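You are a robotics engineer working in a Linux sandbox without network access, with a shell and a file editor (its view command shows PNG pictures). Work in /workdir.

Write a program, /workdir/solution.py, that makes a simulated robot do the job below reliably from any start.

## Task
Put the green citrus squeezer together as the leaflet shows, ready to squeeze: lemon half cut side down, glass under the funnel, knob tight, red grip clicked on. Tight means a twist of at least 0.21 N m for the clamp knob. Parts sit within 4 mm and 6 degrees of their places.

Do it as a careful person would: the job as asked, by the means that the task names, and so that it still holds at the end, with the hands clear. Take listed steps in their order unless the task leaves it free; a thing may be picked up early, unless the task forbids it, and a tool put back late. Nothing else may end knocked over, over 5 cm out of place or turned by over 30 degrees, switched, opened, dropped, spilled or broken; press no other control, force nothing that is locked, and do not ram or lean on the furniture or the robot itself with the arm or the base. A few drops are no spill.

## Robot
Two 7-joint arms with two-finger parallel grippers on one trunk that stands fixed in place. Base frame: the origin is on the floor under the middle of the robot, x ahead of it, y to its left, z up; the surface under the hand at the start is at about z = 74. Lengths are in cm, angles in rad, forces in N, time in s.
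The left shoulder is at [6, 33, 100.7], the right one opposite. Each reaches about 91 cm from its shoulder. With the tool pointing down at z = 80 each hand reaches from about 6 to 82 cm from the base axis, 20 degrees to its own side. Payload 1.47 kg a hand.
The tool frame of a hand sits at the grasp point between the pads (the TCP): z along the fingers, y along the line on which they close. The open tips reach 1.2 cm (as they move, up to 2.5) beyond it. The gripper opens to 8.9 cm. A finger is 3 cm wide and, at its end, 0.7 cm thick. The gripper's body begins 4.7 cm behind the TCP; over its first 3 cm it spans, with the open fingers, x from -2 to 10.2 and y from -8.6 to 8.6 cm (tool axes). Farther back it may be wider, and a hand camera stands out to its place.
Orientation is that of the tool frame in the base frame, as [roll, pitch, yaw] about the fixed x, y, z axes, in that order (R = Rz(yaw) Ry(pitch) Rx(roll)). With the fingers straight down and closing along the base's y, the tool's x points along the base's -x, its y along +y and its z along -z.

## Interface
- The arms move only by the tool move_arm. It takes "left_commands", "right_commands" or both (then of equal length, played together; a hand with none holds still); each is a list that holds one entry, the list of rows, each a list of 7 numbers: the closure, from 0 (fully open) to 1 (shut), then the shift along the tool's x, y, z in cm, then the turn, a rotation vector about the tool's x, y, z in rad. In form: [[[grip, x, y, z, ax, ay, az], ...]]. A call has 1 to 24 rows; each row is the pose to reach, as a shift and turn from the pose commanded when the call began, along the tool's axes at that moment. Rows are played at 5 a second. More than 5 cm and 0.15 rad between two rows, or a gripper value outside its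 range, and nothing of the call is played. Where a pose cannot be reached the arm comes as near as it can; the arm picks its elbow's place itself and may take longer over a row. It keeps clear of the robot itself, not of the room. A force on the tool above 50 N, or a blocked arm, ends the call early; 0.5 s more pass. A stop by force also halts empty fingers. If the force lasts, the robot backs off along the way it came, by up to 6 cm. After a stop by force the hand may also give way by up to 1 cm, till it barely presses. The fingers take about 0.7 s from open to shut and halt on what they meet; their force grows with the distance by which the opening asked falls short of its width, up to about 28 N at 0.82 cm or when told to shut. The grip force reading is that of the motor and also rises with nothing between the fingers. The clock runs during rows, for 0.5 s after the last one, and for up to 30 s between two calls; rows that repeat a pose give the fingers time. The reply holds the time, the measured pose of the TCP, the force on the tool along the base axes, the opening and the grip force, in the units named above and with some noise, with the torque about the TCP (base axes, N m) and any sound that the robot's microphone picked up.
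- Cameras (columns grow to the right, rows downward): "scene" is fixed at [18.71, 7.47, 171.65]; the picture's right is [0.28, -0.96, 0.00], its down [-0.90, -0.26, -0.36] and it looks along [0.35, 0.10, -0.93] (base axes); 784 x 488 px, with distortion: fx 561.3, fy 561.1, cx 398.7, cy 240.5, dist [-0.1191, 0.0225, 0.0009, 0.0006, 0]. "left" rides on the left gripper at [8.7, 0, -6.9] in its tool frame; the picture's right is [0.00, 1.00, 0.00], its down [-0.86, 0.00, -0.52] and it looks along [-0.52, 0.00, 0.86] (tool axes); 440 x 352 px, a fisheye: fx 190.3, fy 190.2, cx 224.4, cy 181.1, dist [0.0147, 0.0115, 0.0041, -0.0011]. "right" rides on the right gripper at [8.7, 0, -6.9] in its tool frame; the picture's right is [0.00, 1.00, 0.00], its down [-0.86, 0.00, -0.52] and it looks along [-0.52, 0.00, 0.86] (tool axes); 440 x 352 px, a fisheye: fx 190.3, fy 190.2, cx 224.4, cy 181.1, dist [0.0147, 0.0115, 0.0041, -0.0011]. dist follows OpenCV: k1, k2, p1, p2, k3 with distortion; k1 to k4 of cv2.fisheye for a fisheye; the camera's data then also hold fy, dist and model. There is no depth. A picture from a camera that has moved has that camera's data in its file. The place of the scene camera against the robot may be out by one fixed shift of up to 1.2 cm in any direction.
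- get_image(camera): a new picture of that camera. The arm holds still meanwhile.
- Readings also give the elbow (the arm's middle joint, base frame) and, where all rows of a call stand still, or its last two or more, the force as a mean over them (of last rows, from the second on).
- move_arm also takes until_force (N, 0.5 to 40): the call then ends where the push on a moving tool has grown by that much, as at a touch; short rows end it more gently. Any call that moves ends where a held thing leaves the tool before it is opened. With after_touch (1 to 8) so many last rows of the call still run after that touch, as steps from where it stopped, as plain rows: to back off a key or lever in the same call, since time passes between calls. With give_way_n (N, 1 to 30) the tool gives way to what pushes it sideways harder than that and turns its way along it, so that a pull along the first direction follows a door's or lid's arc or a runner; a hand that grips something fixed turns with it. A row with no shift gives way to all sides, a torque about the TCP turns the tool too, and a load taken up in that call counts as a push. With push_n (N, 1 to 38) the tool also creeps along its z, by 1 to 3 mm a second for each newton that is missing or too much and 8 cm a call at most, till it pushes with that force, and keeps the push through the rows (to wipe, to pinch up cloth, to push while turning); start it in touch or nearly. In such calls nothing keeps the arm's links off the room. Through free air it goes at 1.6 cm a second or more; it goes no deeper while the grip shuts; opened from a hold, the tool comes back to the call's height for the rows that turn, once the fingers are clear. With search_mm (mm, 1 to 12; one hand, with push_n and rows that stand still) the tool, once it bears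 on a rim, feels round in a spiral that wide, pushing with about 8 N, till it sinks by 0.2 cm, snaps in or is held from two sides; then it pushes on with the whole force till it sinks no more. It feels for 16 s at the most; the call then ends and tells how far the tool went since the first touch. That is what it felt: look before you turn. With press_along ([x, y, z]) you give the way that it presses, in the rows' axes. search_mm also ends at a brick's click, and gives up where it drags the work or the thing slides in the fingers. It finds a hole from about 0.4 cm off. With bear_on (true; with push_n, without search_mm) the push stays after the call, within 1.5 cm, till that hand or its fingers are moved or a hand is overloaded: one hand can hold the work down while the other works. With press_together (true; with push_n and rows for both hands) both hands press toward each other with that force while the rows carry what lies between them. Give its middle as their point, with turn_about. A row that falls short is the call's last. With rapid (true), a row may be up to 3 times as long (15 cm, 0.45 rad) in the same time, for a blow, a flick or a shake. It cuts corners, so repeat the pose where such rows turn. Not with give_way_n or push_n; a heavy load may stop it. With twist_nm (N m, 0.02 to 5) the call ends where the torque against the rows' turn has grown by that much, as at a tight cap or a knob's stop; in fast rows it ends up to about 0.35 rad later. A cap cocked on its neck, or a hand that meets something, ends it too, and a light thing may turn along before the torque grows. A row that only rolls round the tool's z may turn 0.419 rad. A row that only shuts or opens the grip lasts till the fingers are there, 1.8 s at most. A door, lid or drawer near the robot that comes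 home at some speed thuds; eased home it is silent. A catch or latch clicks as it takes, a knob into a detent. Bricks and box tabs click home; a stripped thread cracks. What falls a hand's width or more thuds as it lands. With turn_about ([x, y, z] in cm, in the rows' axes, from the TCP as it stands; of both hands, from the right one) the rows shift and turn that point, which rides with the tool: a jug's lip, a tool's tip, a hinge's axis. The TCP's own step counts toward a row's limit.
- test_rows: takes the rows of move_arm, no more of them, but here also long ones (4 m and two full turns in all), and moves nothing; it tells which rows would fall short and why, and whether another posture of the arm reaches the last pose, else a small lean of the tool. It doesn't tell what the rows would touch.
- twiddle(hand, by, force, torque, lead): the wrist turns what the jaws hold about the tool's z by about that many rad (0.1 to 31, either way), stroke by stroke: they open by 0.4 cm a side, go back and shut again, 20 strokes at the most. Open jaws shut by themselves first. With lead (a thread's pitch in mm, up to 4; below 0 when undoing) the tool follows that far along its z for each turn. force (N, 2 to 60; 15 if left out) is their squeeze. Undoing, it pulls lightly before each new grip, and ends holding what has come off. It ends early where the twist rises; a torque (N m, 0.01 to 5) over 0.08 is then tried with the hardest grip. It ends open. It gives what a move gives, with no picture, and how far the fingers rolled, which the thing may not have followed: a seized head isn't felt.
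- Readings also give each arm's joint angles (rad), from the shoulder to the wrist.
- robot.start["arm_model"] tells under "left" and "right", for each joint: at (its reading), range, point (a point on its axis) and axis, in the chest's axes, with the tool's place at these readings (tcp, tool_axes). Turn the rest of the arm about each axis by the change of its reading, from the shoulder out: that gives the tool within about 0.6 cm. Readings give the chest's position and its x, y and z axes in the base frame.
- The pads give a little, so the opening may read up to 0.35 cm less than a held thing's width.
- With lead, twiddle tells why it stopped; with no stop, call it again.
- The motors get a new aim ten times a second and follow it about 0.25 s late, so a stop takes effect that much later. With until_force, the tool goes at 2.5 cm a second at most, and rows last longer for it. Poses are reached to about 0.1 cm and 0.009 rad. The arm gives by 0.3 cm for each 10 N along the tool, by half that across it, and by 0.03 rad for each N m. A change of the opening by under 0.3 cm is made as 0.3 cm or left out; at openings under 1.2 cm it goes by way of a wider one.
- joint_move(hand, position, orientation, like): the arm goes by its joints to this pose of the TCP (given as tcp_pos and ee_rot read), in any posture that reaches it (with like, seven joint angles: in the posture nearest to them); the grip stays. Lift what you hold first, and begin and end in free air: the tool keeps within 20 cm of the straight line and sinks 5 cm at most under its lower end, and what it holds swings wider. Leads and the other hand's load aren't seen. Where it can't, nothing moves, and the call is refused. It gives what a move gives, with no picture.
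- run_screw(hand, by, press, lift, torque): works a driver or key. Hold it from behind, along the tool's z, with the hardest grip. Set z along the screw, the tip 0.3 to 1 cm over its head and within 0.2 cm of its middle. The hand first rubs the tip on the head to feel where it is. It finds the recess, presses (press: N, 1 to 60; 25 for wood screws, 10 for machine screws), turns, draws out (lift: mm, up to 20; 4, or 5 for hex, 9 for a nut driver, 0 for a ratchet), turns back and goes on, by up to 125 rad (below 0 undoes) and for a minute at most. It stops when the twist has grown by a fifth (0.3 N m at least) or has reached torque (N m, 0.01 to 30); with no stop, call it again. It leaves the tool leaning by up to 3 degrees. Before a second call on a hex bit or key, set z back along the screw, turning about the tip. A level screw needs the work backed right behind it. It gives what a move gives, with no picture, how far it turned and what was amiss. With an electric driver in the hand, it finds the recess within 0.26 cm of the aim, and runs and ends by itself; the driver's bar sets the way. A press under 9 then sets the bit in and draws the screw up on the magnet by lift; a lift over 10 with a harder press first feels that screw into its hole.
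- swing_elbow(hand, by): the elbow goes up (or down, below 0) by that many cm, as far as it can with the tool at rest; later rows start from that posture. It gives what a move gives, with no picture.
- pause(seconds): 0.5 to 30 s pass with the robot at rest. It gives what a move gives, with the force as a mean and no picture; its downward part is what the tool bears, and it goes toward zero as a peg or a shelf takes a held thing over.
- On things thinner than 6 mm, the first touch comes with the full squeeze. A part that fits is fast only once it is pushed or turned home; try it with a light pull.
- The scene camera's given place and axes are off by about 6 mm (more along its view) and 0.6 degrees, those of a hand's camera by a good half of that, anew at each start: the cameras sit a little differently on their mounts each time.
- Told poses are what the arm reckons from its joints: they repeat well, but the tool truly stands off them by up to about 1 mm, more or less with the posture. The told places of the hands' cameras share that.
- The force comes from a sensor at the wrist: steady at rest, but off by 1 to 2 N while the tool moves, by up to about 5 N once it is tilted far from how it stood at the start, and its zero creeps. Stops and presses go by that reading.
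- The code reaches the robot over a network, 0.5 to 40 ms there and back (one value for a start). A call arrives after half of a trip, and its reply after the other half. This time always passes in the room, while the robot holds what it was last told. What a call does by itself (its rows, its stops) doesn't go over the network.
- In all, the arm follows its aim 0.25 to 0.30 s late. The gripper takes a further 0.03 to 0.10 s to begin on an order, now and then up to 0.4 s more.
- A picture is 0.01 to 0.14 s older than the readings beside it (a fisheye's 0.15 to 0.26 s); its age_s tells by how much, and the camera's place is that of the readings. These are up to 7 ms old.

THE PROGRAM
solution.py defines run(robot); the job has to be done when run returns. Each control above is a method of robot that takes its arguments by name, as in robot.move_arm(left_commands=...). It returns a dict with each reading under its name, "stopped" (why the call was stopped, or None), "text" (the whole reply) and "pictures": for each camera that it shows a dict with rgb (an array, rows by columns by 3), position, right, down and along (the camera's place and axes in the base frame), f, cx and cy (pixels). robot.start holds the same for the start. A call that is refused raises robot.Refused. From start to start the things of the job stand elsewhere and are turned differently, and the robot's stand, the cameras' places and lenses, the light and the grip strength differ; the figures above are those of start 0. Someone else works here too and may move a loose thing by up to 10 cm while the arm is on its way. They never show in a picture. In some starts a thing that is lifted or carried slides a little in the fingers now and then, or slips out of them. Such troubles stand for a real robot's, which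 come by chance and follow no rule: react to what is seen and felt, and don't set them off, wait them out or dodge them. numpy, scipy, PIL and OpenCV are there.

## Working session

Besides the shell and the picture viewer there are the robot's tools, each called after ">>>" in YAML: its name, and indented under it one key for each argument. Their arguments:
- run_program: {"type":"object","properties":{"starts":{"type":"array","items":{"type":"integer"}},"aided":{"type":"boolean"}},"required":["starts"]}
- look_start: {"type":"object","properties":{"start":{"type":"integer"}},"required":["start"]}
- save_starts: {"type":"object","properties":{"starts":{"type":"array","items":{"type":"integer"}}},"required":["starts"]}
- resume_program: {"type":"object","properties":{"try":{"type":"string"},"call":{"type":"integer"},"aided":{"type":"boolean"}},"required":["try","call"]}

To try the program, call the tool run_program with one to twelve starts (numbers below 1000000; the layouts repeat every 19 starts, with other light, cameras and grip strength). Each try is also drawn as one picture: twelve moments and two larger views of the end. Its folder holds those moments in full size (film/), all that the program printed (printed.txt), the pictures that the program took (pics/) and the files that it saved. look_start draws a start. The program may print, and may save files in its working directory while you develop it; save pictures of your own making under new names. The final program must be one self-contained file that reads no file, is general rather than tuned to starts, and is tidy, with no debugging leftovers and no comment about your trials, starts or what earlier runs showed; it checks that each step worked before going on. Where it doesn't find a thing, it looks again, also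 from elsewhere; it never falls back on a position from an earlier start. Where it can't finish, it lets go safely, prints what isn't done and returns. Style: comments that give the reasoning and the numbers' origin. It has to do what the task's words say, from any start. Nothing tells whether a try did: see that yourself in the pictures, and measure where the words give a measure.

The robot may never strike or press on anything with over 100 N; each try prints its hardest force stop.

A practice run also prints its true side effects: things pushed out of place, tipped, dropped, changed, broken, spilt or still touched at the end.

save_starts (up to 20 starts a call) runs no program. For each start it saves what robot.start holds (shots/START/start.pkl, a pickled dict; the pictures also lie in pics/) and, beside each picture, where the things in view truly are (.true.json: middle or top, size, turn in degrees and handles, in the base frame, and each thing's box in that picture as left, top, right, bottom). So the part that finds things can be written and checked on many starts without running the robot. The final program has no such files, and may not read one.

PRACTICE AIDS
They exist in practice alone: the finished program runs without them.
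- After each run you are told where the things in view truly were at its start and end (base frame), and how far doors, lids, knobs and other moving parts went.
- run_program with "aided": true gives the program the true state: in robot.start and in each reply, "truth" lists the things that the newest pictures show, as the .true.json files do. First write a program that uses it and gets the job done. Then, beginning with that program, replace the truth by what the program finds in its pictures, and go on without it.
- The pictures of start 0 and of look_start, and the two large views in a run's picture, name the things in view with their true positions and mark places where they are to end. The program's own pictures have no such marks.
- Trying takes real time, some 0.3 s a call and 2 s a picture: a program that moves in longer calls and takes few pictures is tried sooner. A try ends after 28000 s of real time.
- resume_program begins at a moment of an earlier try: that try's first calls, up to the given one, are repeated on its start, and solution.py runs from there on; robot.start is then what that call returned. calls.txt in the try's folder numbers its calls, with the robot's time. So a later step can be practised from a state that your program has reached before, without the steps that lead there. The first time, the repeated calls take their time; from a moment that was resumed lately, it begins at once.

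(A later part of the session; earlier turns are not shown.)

```bash
cd /workdir && wc -l src/* && cat src/90_job.py
```

```text
    89 src/10_geom.py
   183 src/20_shape.py
   263 src/30_parts.py
   274 src/40_vision.py
   383 src/45_top.py
   215 src/50_arm.py
   216 src/55_grasps.py
    99 src/60_body.py
   139 src/80_mover.py
   277 src/85_watcher.py
   641 src/90_job.py
  2779 total


# ---------------------------------------------------------------- the job

PITCH = 0.125  # of the stud's thread
ENOUGH, TIGHT = 0.27, 0.33  # N m: the task's 0.21 plus the thread's own friction, and that plus the sensor's noise
KNOB_OPENING = 4.3  # half a cm clear of its corners
CUPS = ("dish", "glass", "funnel", "strainer", "lemon")  # these sit loosely, and can be taken out again
PRESSES = pinches(0, GRIP_LENGTH, (0, 40, 55, 70))  # shut fingers on the top of the red grip
NO_SEAT = dict.fromkeys(HANDS, repeat(DETOUR))  # costs for a part that is to be put down again in any case
Way = namedtuple("Way", "cost hand grasp turn wider")  # turn leaves the part as it is; wider adds to the opening


class Slipped(Moved):
    """A part has left the fingers."""


class Job(Watcher):
    def __init__(self, robot):
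        super().__init__(robot)
        self.grasp = self.first_seen = None  # how the carried part is held, and how its hand's camera saw that
        self.wary = self.strained = 0  # how many more small steps the knob gets, and how many it has resisted
        self.tight = False
        self.reseated, self.barred, self.unconfirmed = [], [], []

    # ---- taking a part

    def seat_costs(self, step, hand, holds, gap):
        room = self.room(hand, step.part, parked=True)
        stops = [step.stops(turn, hold) for hold in holds for turn in step.turns]
        costs = ease(self.arms[hand], self.rest[hand], stops, room, gap + 1).reshape(len(holds), -1)
        if step.part.kind == "knob":  # the hand should go 240 degrees round it before a joint nears its end
            costs += [0.5 * np.maximum(16 - run_lengths(row < 1.2), 0) for row in costs]
        return costs

    def seatable(self, step):
        """For each hand and grasp, the cost of getting the part from there onto its seat."""
        grasps = GRASPS[step.part.kind]
        return {hand: self.seat_costs(step, hand, [g.at for g in grasps], grasps[0].width).min(1).clip(max=DETOUR)
                for hand in HANDS}

    def ways_to_take(self, part, at, costs, anyhow=False):
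        """The ways to take the part at this pose, the easiest first; costs are those of going on to its seat.

        Anyhow, grasps also serve that were meant for a part that leans by up to 60 degrees more or less.
        """
        ways, turns = [], pick_turns(part.kind, at, anyhow)
        cupped = part.kind == "lemon" and at[2, 3] > TABLE + 8  # its low grasps would then shut on the strainer
        for hand in HANDS:
            room = self.room(hand, part, parked=True)
            for grasp, cost in zip(GRASPS[part.kind], costs[hand]):
                if grasp.up @ at[2, :3] > (0.5 if anyhow else 0.9) and cupped == (grasp in OVER_RIM):
                    stops = [pick_stops(at @ turn @ grasp.at) for turn, _ in turns]
                    total = ease(self.arms[hand], self.rest[hand], stops, room, grasp.opening)
                    total += cost + grasp.cost + np.array([wider for _, wider in turns])
                    ways += [Way(total[i], hand, grasp, *turns[i]) for i in cheapest(total, 2)]
        return sorted(ways, key=lambda way: way.cost)

    def fetch(self, step, attempt):
        """Take the part so that it can go onto its seat; where no grasp does for both, put it down better first.

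        So that a failure isn't just repeated, every third attempt goes to the other hand, and later ones skip ways.
        """
        part, costs, skip = step.part, self.seatable(step), attempt // 3 * 2
        for _ in range(4):
            if not lodged(part) and (part.kind == "grip" or (part.kind == "knob" and part in self.strayed)):
                self.tell_ends(part)
            ways = [] if lodged(part) else self.ways_to_take(part, part.pose, costs)
            ways = ways or self.ways_to_take(part, part.pose, NO_SEAT, anyhow=True)
            direct = [way for way in ways if way.cost < DETOUR]
            direct.sort(key=lambda way: attempt % 3 == 2 and way.hand == ways[0].hand)
            if self.pick(part, (direct[skip:] + direct[:skip])[:8] + ways[len(direct):][:8]).cost < DETOUR:
                return
            self.set_down(part, costs)
        raise NoWay(f"the {part.kind} can't be taken so that it goes onto its seat")

    def make_room(self, part):
        """Put the nearest of the part's neighbours aside that a hand gets at; the part may then settle anew."""
        for neighbour in self.crowd(part)[1:]:
            ways = self.ways_to_take(neighbour, neighbour.pose, NO_SEAT, anyhow=lodged(neighbour))
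            if ways:
                self.pick(neighbour, ways[:8])
                self.set_down(neighbour)
                return self.search([part])

    def reach_for(self, part, ways):
        """Bring a hand over the part by the first of the ways that has a path; returns that way."""
        for way in ways:
            goal = part.pose @ way.turn @ way.grasp.at
            opening = way.grasp.opening + way.wider
            self.park(other(way.hand))
            try:
                self.travel(way.hand, [backed(goal, HOVER)], lambda hover: straight(hover, goal), opening)
                return way
            except NoWay:
                continue
        raise NoWay(f"no hand gets at the {part.kind}")

    def check_part(self, part, picture):
        """Measure the part once more from just above it: someone may have moved it meanwhile."""
        others, found = [t for t in self.things if t is not part], []
        if part.kind == "rod":
            view = TopView(picture)
            found = [likeness("rod", spun("rod", part.pose, a), [view], 1) for a in np.arange(-4, 5) * 0.025]
        else:
            for flip in [np.eye(4)] + ([end_for_end(part.kind)] if part.kind in PANS and part in self.strayed else []):
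                seen = Thing(part.kind, part.pose @ flip)
                found.append((measure(on_table(seen, 0.3, 0.05), [picture], others), seen.pose @ flip))
        score, at = max(found, key=lambda f: f[0])
        self.note("hover", part.kind, score, (inv(part.pose) @ at), np.array([f[0] for f in found[:2]]))
        if part.kind != "rod" and part in self.strayed:
            seen = Thing(part.kind, at)
            if measure_afloat(seen, [picture], others) > max(1.25 * score, 0.5 * CLEARNESS[part.kind]):
                self.note("afloat", support(seen, [picture], others)[0], inv(part.pose) @ seen.pose)
                part.pose = seen.pose
                raise Stuck(f"the {part.kind} leans otherwise than it seemed")
        if score < 0.4 * CLEARNESS[part.kind]:
            raise Moved([part])
        part.pose = at

    def tell_ends(self, part):
        """Look at the ends of grip or knob until it is plain which has the hole: a good view's vote is 10 to 50."""
        vote, near, along = 0.0, self.hand_for(part.middle), np.arctan2(part.pose[1, 2], part.pose[0, 2])
        for hand, turn in product((near, other(near)), (0, np.pi)):
            azimuth = self.radial(hand, part.middle) + wrap(along - self.radial(hand, part.middle), np.pi) + turn
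            for picture in self.look(hand, part.middle, 16, azimuth, 0.4 * (not on_end(part.pose))):
                self.check_part(part, picture)
                vote += hole_vote(part, picture, self.things)
                self.note("ends", hand, turn, vote)
            if abs(vote) > 10:
                break
        if vote < 0:
            part.pose = part.pose @ end_for_end(part.kind)

    def check_way_up(self, part, hand, goal):
        """Feel in the middle of dish or strainer with the shut fingers: upright, it is empty down to 3 mm."""
        hover, opening = self.tool(hand), (1 - self.closure[hand]) * FULL_GAP
        lowest = apply(goal, [(x, 0, tip_reach(0)) for x in (FINGER_HALF_WIDTH, -FINGER_HALF_WIDTH)])[:, 2].min()
        over = shifted(goal, (TABLE + 2.3 - lowest) * EZ)
        self.jaws(hand, 0)
        self.line(hand, over, 1.2, rest=2)
        upright = self.feel(hand, -1.7 * EZ, 0.3) < 0.3
        self.note("felt", upright, self.tool(hand)[2, 3] - over[2, 3], self.reading(hand, "contact_force"))
        self.play(hand, [over, over] + straight(over, hover, 1.2))
        self.jaws(hand, opening)
        if upright != (part.pose[2, 2] > 0):
            part.pose = part.pose @ end_for_end(part.kind)
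            raise Stuck(f"the {part.kind} lies the other way up")

    def pick(self, part, ways):
        """Take the part off its rest; returns the way that was used."""
        try:
            way = _, hand, grasp, turn, _ = self.reach_for(part, ways)
        except NoWay:
            raise Blocked(self.crowd(part)) from None
        picture, hover = self.snap(hand), self.tool(hand)
        self.check_part(part, picture)
        self.check_loose(picture, part)
        goal = part.pose @ turn @ grasp.at
        if part.kind in PANS and part in self.strayed and part.middle[2] < TABLE + 1 and grasp.width > 5:
            self.check_way_up(part, hand, goal)
        self.line(hand, backed(goal, HOVER - 1))
        if self.feel(hand, goal[:3, 3] - self.tool(hand)[:3, 3], force=6) > 0.4:
            self.line(hand, hover, 1.2)
            raise Blocked(self.crowd(part))
        self.line(hand, goal)
        if not self.close_on(hand, part, grasp):
            gap = self.gap(hand)
            self.jaws(hand, grasp.opening)
            self.line(hand, hover, 1.2)
            self.wrong_width(part, gap)
        # The jaws have centred the part between them; across that it stayed where it was measured.
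        lift = 6 if part.middle[2] > TABLE + 8 else 4  # the funnel's spout has to clear the bracket
        held = inv(self.tool(hand)) @ part.pose @ turn
        part.pose, part.carrier, self.grasp = shifted(held, -(held @ grasp.at)[1, 3] * EY), hand, grasp
        self.stand_still(hand)
        self.first_seen = self.seen_in_hand(part, part.pose, self.snap(hand), (0.1, 0.05, 0.1, 0.01, 0.02, 0.01))
        self.carry(hand, lift * EZ)
        self.check_hold(part, self.snap(hand))
        return way

    def close_on(self, hand, part, grasp):
        """Shut the jaws on the part; returns whether they then hold something of its width."""
        if part.kind == "lemon":
            self.close_gently(hand, grasp.width)
        else:
            self.jaws(hand, 0)
        self.note("closed", part.kind, self.gap(hand), self.reading(hand, "gripper_force"))
        tolerance = 0.17 if part.kind == "dish" and grasp.width > 5 else 0.3  # the strainer is 0.3 cm wider
        return abs(self.gap(hand) - grasp.width) < tolerance and self.reading(hand, "gripper_force") > 2

    def close_gently(self, hand, width):
        """Close on the lemon by the jaws' least step, each worth 7 N: it is soft, and a full grip may shoot it out."""
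        for step in range(5):
            self.jaws(hand, width + 0.29 - 0.32 * step)
            self.stand_still(hand)
            if self.reading(hand, "gripper_force") > 8:
                break

    def wrong_width(self, part, gap):
        """The jaws tell what pictures may confuse: the rod's two ends, and dish from strainer."""
        twin = next((t for t in self.things if t.kind == "strainer" and t not in self.fitted), None)
        if part.kind == "rod" and 1.3 < gap < 1.9:
            part.pose = spun("rod", part.pose, np.pi)
        elif part.kind == "dish" and twin and abs(gap - GRASPS["strainer"][0].width) < 0.12:
            part.pose, twin.pose = twin.pose, part.pose
        else:
            raise Moved([part])
        raise Stuck(f"the {part.kind} isn't as it looked")

    # ---- holding it

    def seen_in_hand(self, part, near, picture, doubt):
        """The part as the hand's own camera sees it; the doubt's z is down the pads and its y is their axis."""
        ghost, up = Thing(part.kind, near, part.carrier), picture.tools[part.carrier][2]
        pivot = pose((0, 0, 1.5), EY * np.arctan2(-up[0], -up[2]))
        measure(Unknown(ghost, doubt, pivot), [picture], [t for t in self.things if t is not part])
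        return ghost

    def check_hold(self, part, picture):
        """Follow a part that has slid or swung between the pads.

        One camera misjudges a part a little, but always alike, so only the change since it was taken counts;
        and only where the old outline has lost its edges, as a slide of 2 mm makes it.
        """
        seen = self.seen_in_hand(part, self.first_seen.pose, picture, (0.03, 0.01, 0.35, 0.003, 0.06, 0.003))
        others = [t for t in self.things if t is not part]
        before, now = (np.prod(support(ghost, [picture], others)) for ghost in (self.first_seen, seen))
        self.note("hold", before, now, seen.pose @ inv(self.first_seen.pose), seen.middle - self.first_seen.middle)
        if before < 0.6 * now:
            self.note("SLID")
            part.pose, self.first_seen = seen.pose @ inv(self.first_seen.pose) @ part.pose, seen

    def play(self, hand, poses, opening=None, **options):
        """Every move also checks that the hand still has its part."""
        stopped, part = super().play(hand, poses, opening, **options), self.load(hand)
        if part and (self.gap(hand) < max(self.grasp.width - 0.55, 0.3) or self.reading(hand, "gripper_force") < 0.5):
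            self.let_go(hand)
            raise Slipped([part])
        return stopped

    def carry(self, hand, way):
        self.line(hand, shifted(self.tool(hand), way), 1.2, rest=2)

    def let_go(self, hand):
        part = self.load(hand)
        part.pose, part.carrier = self.tool(hand) @ part.pose, None
        self.jaws(hand, self.grasp.width + 1.2)

    def back_off(self, hand):
        self.line(hand, backed(self.tool(hand), RETREAT), 1.2, rest=2)

    def free_places(self, part):
        """Places on the table with room for the part and the fingers, those in easy reach and close by first."""
        radius, here = part.shape.ball[1], self.tool(part.carrier)[:3, 3]
        points = GRID[::8, ::8][grown(self.top, -radius - 1)[::8, ::8]]
        skin = np.vstack([apply(t.pose, t.shape.skin)[:, :2] for t in self.things if t is not part])
        clear = np.minimum(cKDTree(skin).query(points[:, :2])[0] - radius, 7)
        cost = 0.1 * np.linalg.norm(points - here, axis=1) + 0.2 * np.abs(points[:, 0] - 52) - clear
        places = []
        for i in np.argsort(cost):
            if clear[i] > 2 and len(places) < 8 and all(np.linalg.norm(points[i] - p) > 5 for p in places):
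                places.append(points[i])
        return places

    def places_to_put(self, part, costs):
        """Costs, tool poses and the part's poses afterwards; the costs include taking it again, if those are given."""
        hand, places, found = part.carrier, self.free_places(part), []
< truncated lines 282-365 >
... - idle)
            if self.height(step) < (0.25 if bears else 0.05):
                return True
            way = 0.05 * axis - 0.1 * unit(np.cross(EZ, self.torque(hand, foot) - idle)) if bears else -0.13 * axis
        return False

    # ---- the knob

    def twist(self, hand):
        """The torque against tightening, about the stud."""
        return self.torque(hand, self.stand.pose[:3, 3])[2]

    def arc(self, hand, middle, angle):
        """Poses that take the tool round the upright through middle; above 0 is clockwise, down the thread."""
        count, tool = max(1, int(np.ceil(abs(angle) / 0.135))), self.tool(hand)
        return [shifted(turned_about(tool, middle, -EZ * a), -EZ * PITCH * max(a, 0) / (2 * np.pi))
                for a in np.arange(1, count + 1) * angle / count]

    def free_arc(self, hand, knob, middle, direction):
        """How far the tool can go round that way before a joint ends or the hand meets the head."""
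        arc = self.arc(hand, middle, direction * 4.05)
        arm, room, Q, free = self.arms[hand], self.room(hand, knob), self.joints(hand)[None], 0.0
        for at in arc:
            Q, error = arm.track(Q, at[None], 4)
            if error[0] > 0.08 or arm.room(Q)[0] < 0.1 or room.clearance(*arm.balls(Q, KNOB_OPENING))[0] < 0.05:
                break
            free += 4.05 / len(arc)
        return free

    def stroke(self, hand, knob):
        """Take the knob and turn it as far as the wrist goes; returns the angle, and whether the knob seems tight.

        The hand bears down with 3 to 6 N, which starts the thread and keeps the stand from rocking and turning along.
        The stop by twist overshoots and turns back, so it only serves to tell that the knob has come down: from there
        it goes by 0.08 rad (0.07 N m) at a time, and the twist is read at rest.
        """
        idle, unloaded, middle = self.twist(hand), self.reading(hand, "contact_force")[2], knob.pose[:3, 3]
        self.jaws(hand, 0)
        start, room, turned = self.tool(hand), self.free_arc(hand, knob, middle, 1), 0.0
        for _ in range(80):
            if room - turned < 0.1:
                break
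            light = self.reading(hand, "contact_force")[2] - unloaded < 4 and self.tool(hand)[2, 3] > start[2, 3] - 0.2
            angle = 0.08 if self.wary else room - turned
            rows = [shifted(at, -0.1 * light * EZ) for at in self.arc(hand, middle, angle)]
            if self.wary:
                self.play(hand, rows)
            elif self.play(hand, rows, twist_nm=0.12):
                self.wary = 8
            self.stand_still(hand)
            turned, twist = wrap(-yaw_of(self.tool(hand) @ inv(start)) - room / 2) + room / 2, self.twist(hand) - idle
            self.wary, self.strained = 8 if twist > 0.1 else max(self.wary - 1, 0), self.strained + (twist > ENOUGH)
            self.note("   twist", turned, twist, self.gap(hand), self.wary, self.reading(hand, "contact_force"))
            if twist > TIGHT or (twist > ENOUGH and self.strained > 4):
                return turned, True
        return turned, False

    def swing_back(self, hand, knob):
        """Take the open jaws back by whole flats, and centre them on the knob as the views from both ends show it.

        The stand creeps by a mm or so with each stroke; a hand that kept its old circle would rock it ever more.
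        """
        pictures = [self.snap(hand)]
        back = np.floor(self.free_arc(hand, knob, knob.pose[:3, 3], -1) / (np.pi / 4)) * np.pi / 4
        if back:
            rows = self.arc(hand, knob.pose[:3, 3], -back)
            self.play(hand, rows + rows[-1:] * 2)
            pictures.append(self.snap(hand))
        seen = Thing("knob", yawed(yaw_of(self.tool(hand) @ inv(self.grasp.at)), knob.pose[:3, 3]))
        doubt = Unknown(seen, (0.15, 0.15, 0.07, 0, 0, 0.08))
        score = measure(doubt, pictures, [t for t in self.things if t is not knob])
        self.note("knob", back, score, doubt.x[[0, 1, 2, 5]], seen.pose[2, 3] - TABLE - SHOULDER, self.reading(hand, "contact_force"), self.true(seen))
        if score < 0.3:
            raise Moved([self.stand])
        self.move_stand(shifted(self.stand.pose, doubt.x[:3] * (1, 1, 0)))
        knob.pose, self.jolted = seen.pose, True
        self.line(hand, knob.pose @ self.grasp.at, rest=2)

    def screw(self, hand, knob):
        """Turn the knob down in strokes; the stud has about six turns of thread, so ten are too many."""
        self.wary = self.strained = turned = 0
        self.stand_still(hand)
        while turned < 63 and not self.tight:
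            self.swing_back(hand, knob)
            angle, tight = self.stroke(hand, knob)
            twist, turned = self.twist(hand), turned + (angle if angle > 0.3 else 10)  # it mustn't go on for ever
            self.jaws(hand, KNOB_OPENING)
            self.stand_still(hand)
            lowest = self.stand.pose[2, 3] + SHOULDER - 0.05
            knob.pose[2, 3] = max(knob.pose[2, 3] - PITCH * angle / (2 * np.pi), lowest)
            self.note("   opened", turned, twist - self.twist(hand))
            # It is the knob that resists if the twist goes with the grip, and it is tight only when it is down.
            down = knob.pose[2, 3] < TABLE + SHOULDER + 0.35
            self.tight = tight and down and twist - self.twist(hand) > ENOUGH - 0.03

    def tighten(self, attempt):
        """The first attempt finds the fingers still round the knob."""
        knob = self.fitted[-1]
        hand = min(HANDS, key=lambda h: np.linalg.norm(self.tool(h)[:3, 3] - knob.middle))
        if attempt:
            self.search_stand()
            costs = self.seatable(Step(knob, self.stand, pose(SHOULDER * EZ)))
            _, hand, self.grasp, turn, _ = self.reach_for(knob, self.ways_to_take(knob, knob.pose, costs)[:8])
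            self.feel(hand, (knob.pose @ turn @ self.grasp.at)[:3, 3] - self.tool(hand)[:3, 3])
        try:
            self.screw(hand, knob)
        finally:
            self.jaws(hand, KNOB_OPENING)
            self.back_off(hand)
        if not self.tight:
            raise Stuck("the knob doesn't get tight")

    # ---- the red grip

    def click(self, grip):
        """Press the red grip home with the shut fingers, 2 mm (under 7 N) at a time, until it is heard to snap."""
        axis = grip.pose[:3, 2]
        for hand in sorted(HANDS, key=lambda h: np.linalg.norm(self.tool(h)[:3, 3] - grip.middle)):
            poses = [shifted(grip.pose @ turn @ press.at, 2 * axis) for press in PRESSES for turn in ROUND]
            cost = ease(self.arms[hand], self.rest[hand], [[at, shifted(at, -2.5 * axis)] for at in poses],
                        self.room(hand, grip, parked=True), 0)
            cost += 0.5 * np.array([np.linalg.norm(rotvec((inv(self.tool(hand)) @ at)[:3, :3])) for at in poses])
            goals = [poses[i] for i in cheapest(cost, 4)]
            if goals:
                break
        self.park(other(hand))
        self.travel(hand, goals, opening=0)
        idle = self.reading(hand, "contact_force")
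        self.feel(hand, -3.5 * axis, force=3)
        for _ in range(30):
            push = (self.reading(hand, "contact_force") - idle) @ axis
            self.note("press", push, inv(grip.pose) @ self.tool(hand), self.sounds)
            if self.clicked or push > 42:
                break
            self.line(hand, shifted(self.tool(hand), -0.2 * axis), rest=1)
        self.line(hand, shifted(self.tool(hand), 3 * axis), 1)
        if not self.clicked:
            raise Stuck("the grip hasn't clicked")

    @property
    def clicked(self):
        return any("snap" in sound or "click" in sound for sound in self.sounds)

    # ---- checking it

    def seen_on_seat(self, part, pictures):
        """The fitted part as the pictures have it, their support for that, and its shift and lean from its place."""
        seen, sunk = Thing(part.kind, part.pose), part.kind in ("dish", "funnel", "strainer")
        lean = 0.07 if sunk else 0.01  # only these can jam askew
        doubt = Unknown(seen, (0.25, 0.25, 0.12, lean, lean, 0.04))
        score = measure(doubt, pictures, [t for t in self.things if t is not part])
        strict = 1.4 if part.kind in ("glass", "lemon") else 1.0  # these have 5 mm of play, and nothing centres them
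        shift, lean = np.linalg.norm(doubt.x[:3] * (strict, strict, 1)), angle_between(seen.pose[:3, 2], EZ) * sunk
        self.note("seated", len(pictures), score, doubt.x[:3], np.degrees(lean))
        return seen, score, shift, lean

    def check_seated(self, part, pictures):
        """Look at the part on its seat: in the pictures at hand, and from two sides more where they leave a doubt."""
        _, score, shift, lean = self.seen_on_seat(part, pictures)
        if score > 0.42 and shift < 0.3 and lean < 0.075 and part.kind not in ("strainer", "lemon"):
            return
        seen, score, shift, lean = self.seen_on_seat(part, pictures + self.inspect(part))
        if score < 0.4 * CLEARNESS[part.kind]:
            self.fitted.remove(part)
            if self.search([part]) or not pictures:
                raise Stuck(f"the {part.kind} has fallen off")
            self.fitted.append(part)  # it is nowhere else, and the hand felt it go home
            self.things.append(part)
        elif part.kind not in CUPS or (shift < 0.36 and lean < 0.09):
            return  # the limits are 4 mm and 6 degrees; the bracket itself droops by 2
        elif self.reseated.count(part) < 2:
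            self.fitted.remove(part)
            self.reseated.append(part)
            part.pose = seen.pose
            raise Stuck(f"the {part.kind} sits askew")
        self.unconfirmed.append(part.kind)

    def measure_host(self, host):
        """Funnel, head and rod have play in their seats: measure them as they have come to sit."""
        sigma = dict(funnel=(0.15, 0.15, 0.1, 0.025, 0.025, 0), head=(0.1, 0.1, 0.05, 0.01, 0.01, 0.06),
                     rod=(0.1, 0.1, 0.1, 0.04, 0.04, 0.3))[host.kind]
        seen, pictures = Thing(host.kind, host.pose), self.inspect(host)
        score = measure(Unknown(seen, sigma, host.pose.copy()), pictures, [t for t in self.things if t is not host])
        self.note("host", host.kind, len(pictures), score, inv(host.pose) @ seen.pose)
        if pictures and score < 0.3:
            self.search_stand()
        elif pictures:
            host.pose = seen.pose

    # ---- step by step

    def next_step(self):
        """The leaflet's next step, with the part of its kind that is in hand or else nearest to the stand."""
        kind, host, place = STEPS[len(self.fitted)]
        if not any(t.kind == kind for t in self.loose):
            if self.vain_searches > 3 or not self.search([Thing(kind, self.stand.pose)]):
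                raise Stuck(f"the {kind} is nowhere to be seen")
        part = min((t for t in self.loose if t.kind == kind),
                   key=lambda t: (t.carrier is None, np.linalg.norm(t.middle - self.stand.middle)))
        return Step(part, next(t for t in [self.stand] + self.fitted if t.kind == host), place)

    def mount(self, step, attempt):
        part = step.part
        if self.jolted:
            self.search_stand()
        if part.carrier is None:
            if step.host is not self.stand:
                self.measure_host(step.host)
            self.fetch(step, attempt)
        hand, self.sounds = part.carrier, []
        turn = self.insert(step)
        self.let_go(hand)
        self.fitted.append(part)
        if part.kind != "knob":
            part.pose = step.seat @ turn
            self.back_off(hand)
            self.check_seated(part, [self.snap(hand)])

    def recover(self, trouble):
        """Make the state known again before a step is tried anew."""
        if isinstance(trouble, Slipped) or (isinstance(trouble, Moved) and trouble.things[0] in self.reseated):
            step = self.next_step()
            if np.linalg.norm((step.part.pose - step.seat)[:2, 3]) < 2 and step.part.kind != "knob":
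                step.part.pose = step.seat  # it may well have fallen into place, or never have left it
                self.fitted.append(step.part)
                return self.check_seated(step.part, [])
        if isinstance(trouble, Moved):
            self.search(trouble.things)
            if isinstance(trouble, Blocked):
                self.see_clutter([*self.closer_views([trouble.things[0].middle], 30), *self.overviews()])
                self.barred.append(trouble.things[0])
                if self.barred.count(trouble.things[0]) > 1:
                    self.make_room(trouble.things[0])
        elif not isinstance(trouble, Nudged):
            for part in [t for t in self.loose if t.carrier]:
                self.set_down(part, self.seatable(self.next_step()))

    def insist(self, action, attempts=10):
        """Try an action, given the attempt's number, until it works."""
        trouble = None
        for attempt in range(attempts):
            try:
                if trouble:
                    self.recover(trouble)
                return action(attempt)
            except Stuck as error:
                trouble = error
                self.note("TROUBLE", str(error), self.reply["stopped"], self.sounds)
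        raise trouble

    def advance(self):
        done = len(self.fitted)
        self.insist(lambda attempt: len(self.fitted) > done or self.mount(self.next_step(), attempt))
        if self.fitted[-1].kind == "knob":
            self.insist(self.tighten, 3)
        elif self.fitted[-1].kind == "grip":
            self.insist(lambda _: self.clicked or self.click(self.fitted[-1]), 3)

    def assemble(self):
        self.survey()
        while len(self.fitted) < len(STEPS):
            self.advance()

    def withdraw(self):
        """Put down what a hand still holds, and take both hands away."""
        for hand in sorted(HANDS, key=lambda h: self.tool(h)[2, 3]):
            try:
                if self.load(hand):
                    self.set_down(self.load(hand))
                self.park(hand)
            except Stuck:
                if self.load(hand):
                    self.feel(hand, (TABLE - self.tool(hand)[2, 3]) * EZ)
                    self.let_go(hand)
                self.rise()

    def undone(self):
        left = [f"{kind} not fitted" for kind, _, _ in STEPS[len(self.fitted):]]
        left += ["knob not tight"] * (not self.tight) + ["grip not clicked on"] * (len(left) > 0 or not self.clicked)
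        return left + [f"{kind} not seen to sit right" for kind in self.unconfirmed]


def run(robot):
    job = Job(robot)
    for stage in (job.assemble, job.withdraw):
        try:
            stage()
        except Exception as trouble:  # whatever went wrong, the hands still have to let go and leave
            print(f"Stopped: {trouble}.")
    print("Not done: " + ", ".join(job.undone()) if job.undone() else "The squeezer is ready.")
```

```bash
cd /workdir && sed -n 258,372p src/90_job.py
```

```text
        clear = np.minimum(cKDTree(skin).query(points[:, :2])[0] - radius, 7)
        cost = 0.1 * np.linalg.norm(points - here, axis=1) + 0.2 * np.abs(points[:, 0] - 52) - clear
        places = []
        for i in np.argsort(cost):
            if clear[i] > 2 and len(places) < 8 and all(np.linalg.norm(points[i] - p) > 5 for p in places):
                places.append(points[i])
        return places

    def places_to_put(self, part, costs):
        """Costs, tool poses and the part's poses afterwards; the costs include taking it again, if those are given."""
        hand, places, found = part.carrier, self.free_places(part), []
        room = self.room(hand, parked=True)
        for put, lies in puttings(part.kind):
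            centred = pose(-apply(lies, part.shape.ball[0]) * (1, 1, 0))
            frames = [yawed(k * np.pi / 6, place) @ centred for place in places for k in range(12)]
            tools = [frame @ put @ inv(part.pose) for frame in frames]
            cost = ease(self.arms[hand], self.rest[hand], list(map(pick_stops, tools)), room, self.grasp.opening)
            cost += 0.02 * np.arange(len(frames)) + 3 * (put - lies)[2, 3]
            for i in cheapest(cost, 30):
                ways = self.ways_to_take(part, frames[i] @ lies, costs) if costs else []
                again = ways[0].cost if ways else 3 * DETOUR * bool(costs)
                found.append((cost[i] + again, tools[i], frames[i] @ lies))
                if sum(total < DETOUR for total, _, _ in found) > 2:
                    return found
        return found

    def set_down(self, part, costs=None):
        """Put the carried part on the table: where it is easiest to take for its seat, if those costs are given."""
        hand, places = part.carrier, sorted(self.places_to_put(part, costs), key=lambda place: place[0])[:4]
        goals = [shifted(tool, 2.5 * EZ) for _, tool, _ in places]
        goal = self.travel(hand, goals, lambda over: in_and_out(over, -2.5 * EZ))
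        self.feel(hand, -4.5 * EZ, 1.7)
        self.let_go(hand)
        self.back_off(hand)
        part.pose = next(lies for over, (_, _, lies) in zip(goals, places) if over is goal)

    # ---- fitting it

    def insert(self, step):
        """Carry the part over its seat, look at both, and feel it down; returns how it is turned on the seat."""
        part, hand = step.part, step.part.carrier
        cost = self.seat_costs(step, hand, [inv(part.pose)], self.grasp.width)[0]
        turns = [step.turns[i] for i in cheapest(cost, 3)]
        goals = [step.tool_at(step.lead + 1.5, turn, inv(part.pose)) for turn in turns]
        down = (step.short + 0.3 - step.lead - 1.5) * step.seat[:3, 2]
        goal = self.travel(hand, goals, lambda over: in_and_out(over, down))
        turn = next(turn for turn, over in zip(turns, goals) if over is goal)
        picture = self.snap(hand)
        self.check_hold(part, picture)
        self.check_stand(picture)
        self.settle(hand, step.tool_at(step.lead + 0.6, turn, inv(part.pose)))
        if not (self.ease_in if part.kind in PANS else self.lower)(step, hand):
            self.carry(hand, (step.lead + 1.5 - self.height(step)) * step.seat[:3, 2])
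            raise Stuck(f"the {part.kind} doesn't go home")
        return turn

    def height(self, step):
        """How far the carried part is above its seat."""
        return (inv(step.seat) @ self.tool(step.part.carrier) @ step.part.pose)[2, 3]

    def lower(self, step, hand):
        """Feel the part down to its seat; where it bears on a rim or binds before that, feel round and push."""
        axis, past = step.seat[:3, 2], 0.0 if step.part.kind == "lemon" else 0.45
        for attempt in range(6):
            before = self.height(step)
            if attempt:
                self.jolted = True
                along = -self.tool(hand)[:3, :3].T @ axis
                self.play(hand, [self.tool(hand)], push_n=6, search_mm=4, press_along=along.tolist())
                self.note("searched", inv(step.seat) @ self.tool(hand) @ step.part.pose, self.reply["text"][:0])
            if self.height(step) > step.short + 0.3:
                self.feel(hand, (step.short - past - self.height(step)) * axis, past + 0.3)
            self.note("lowered", self.height(step), self.reading(hand, "contact_force"))
            if self.height(step) < step.short + 0.35 or (attempt > 1 and self.height(step) > before - 0.5):
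                break
        return self.height(step) < step.short + 0.35

    def torque(self, hand, about):
        """The torque on the tool about a point, in N m."""
        lever = (self.tool(hand)[:3, 3] - about) / 100
        return self.reading(hand, "moment") + np.cross(lever, self.reading(hand, "contact_force"))

    def ease_in(self, step, hand):
        """Dish and strainer have 1 to 2 mm of play, and swing between the pads when one side bears on the seat's rim.

        So they go down by about 1 mm at a time, and where they bear, the torque tells which way to shift them.
        """
        self.stand_still(hand)
        foot, axis = step.seat[:3, 3] + step.lead * EZ, step.seat[:3, 2]
        idle, unloaded = self.torque(hand, foot), self.reading(hand, "contact_force")[2]
        way = (step.lead - self.height(step)) * axis
        for _ in range(24):
            self.line(hand, shifted(self.tool(hand), way), rest=2)
            bears = self.reading(hand, "contact_force")[2] - unloaded > 1.0
            self.note("eased", inv(step.seat) @ self.tool(hand) @ step.part.pose, self.reading(hand, "contact_force")[2] - unloaded, self.torque(hand, foot) - idle)
            if self.height(step) < (0.25 if bears else 0.05):
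                return True
            way = 0.05 * axis - 0.1 * unit(np.cross(EZ, self.torque(hand, foot) - idle)) if bears else -0.13 * axis
        return False

    # ---- the knob

    def twist(self, hand):
        """The torque against tightening, about the stud."""
        return self.torque(hand, self.stand.pose[:3, 3])[2]

    def arc(self, hand, middle, angle):
        """Poses that take the tool round the upright through middle; above 0 is clockwise, down the thread."""
        count, tool = max(1, int(np.ceil(abs(angle) / 0.135))), self.tool(hand)
        return [shifted(turned_about(tool, middle, -EZ * a), -EZ * PITCH * max(a, 0) / (2 * np.pi))
                for a in np.arange(1, count + 1) * angle / count]

    def free_arc(self, hand, knob, middle, direction):
        """How far the tool can go round that way before a joint ends or the hand meets the head."""
        arc = self.arc(hand, middle, direction * 4.05)
```

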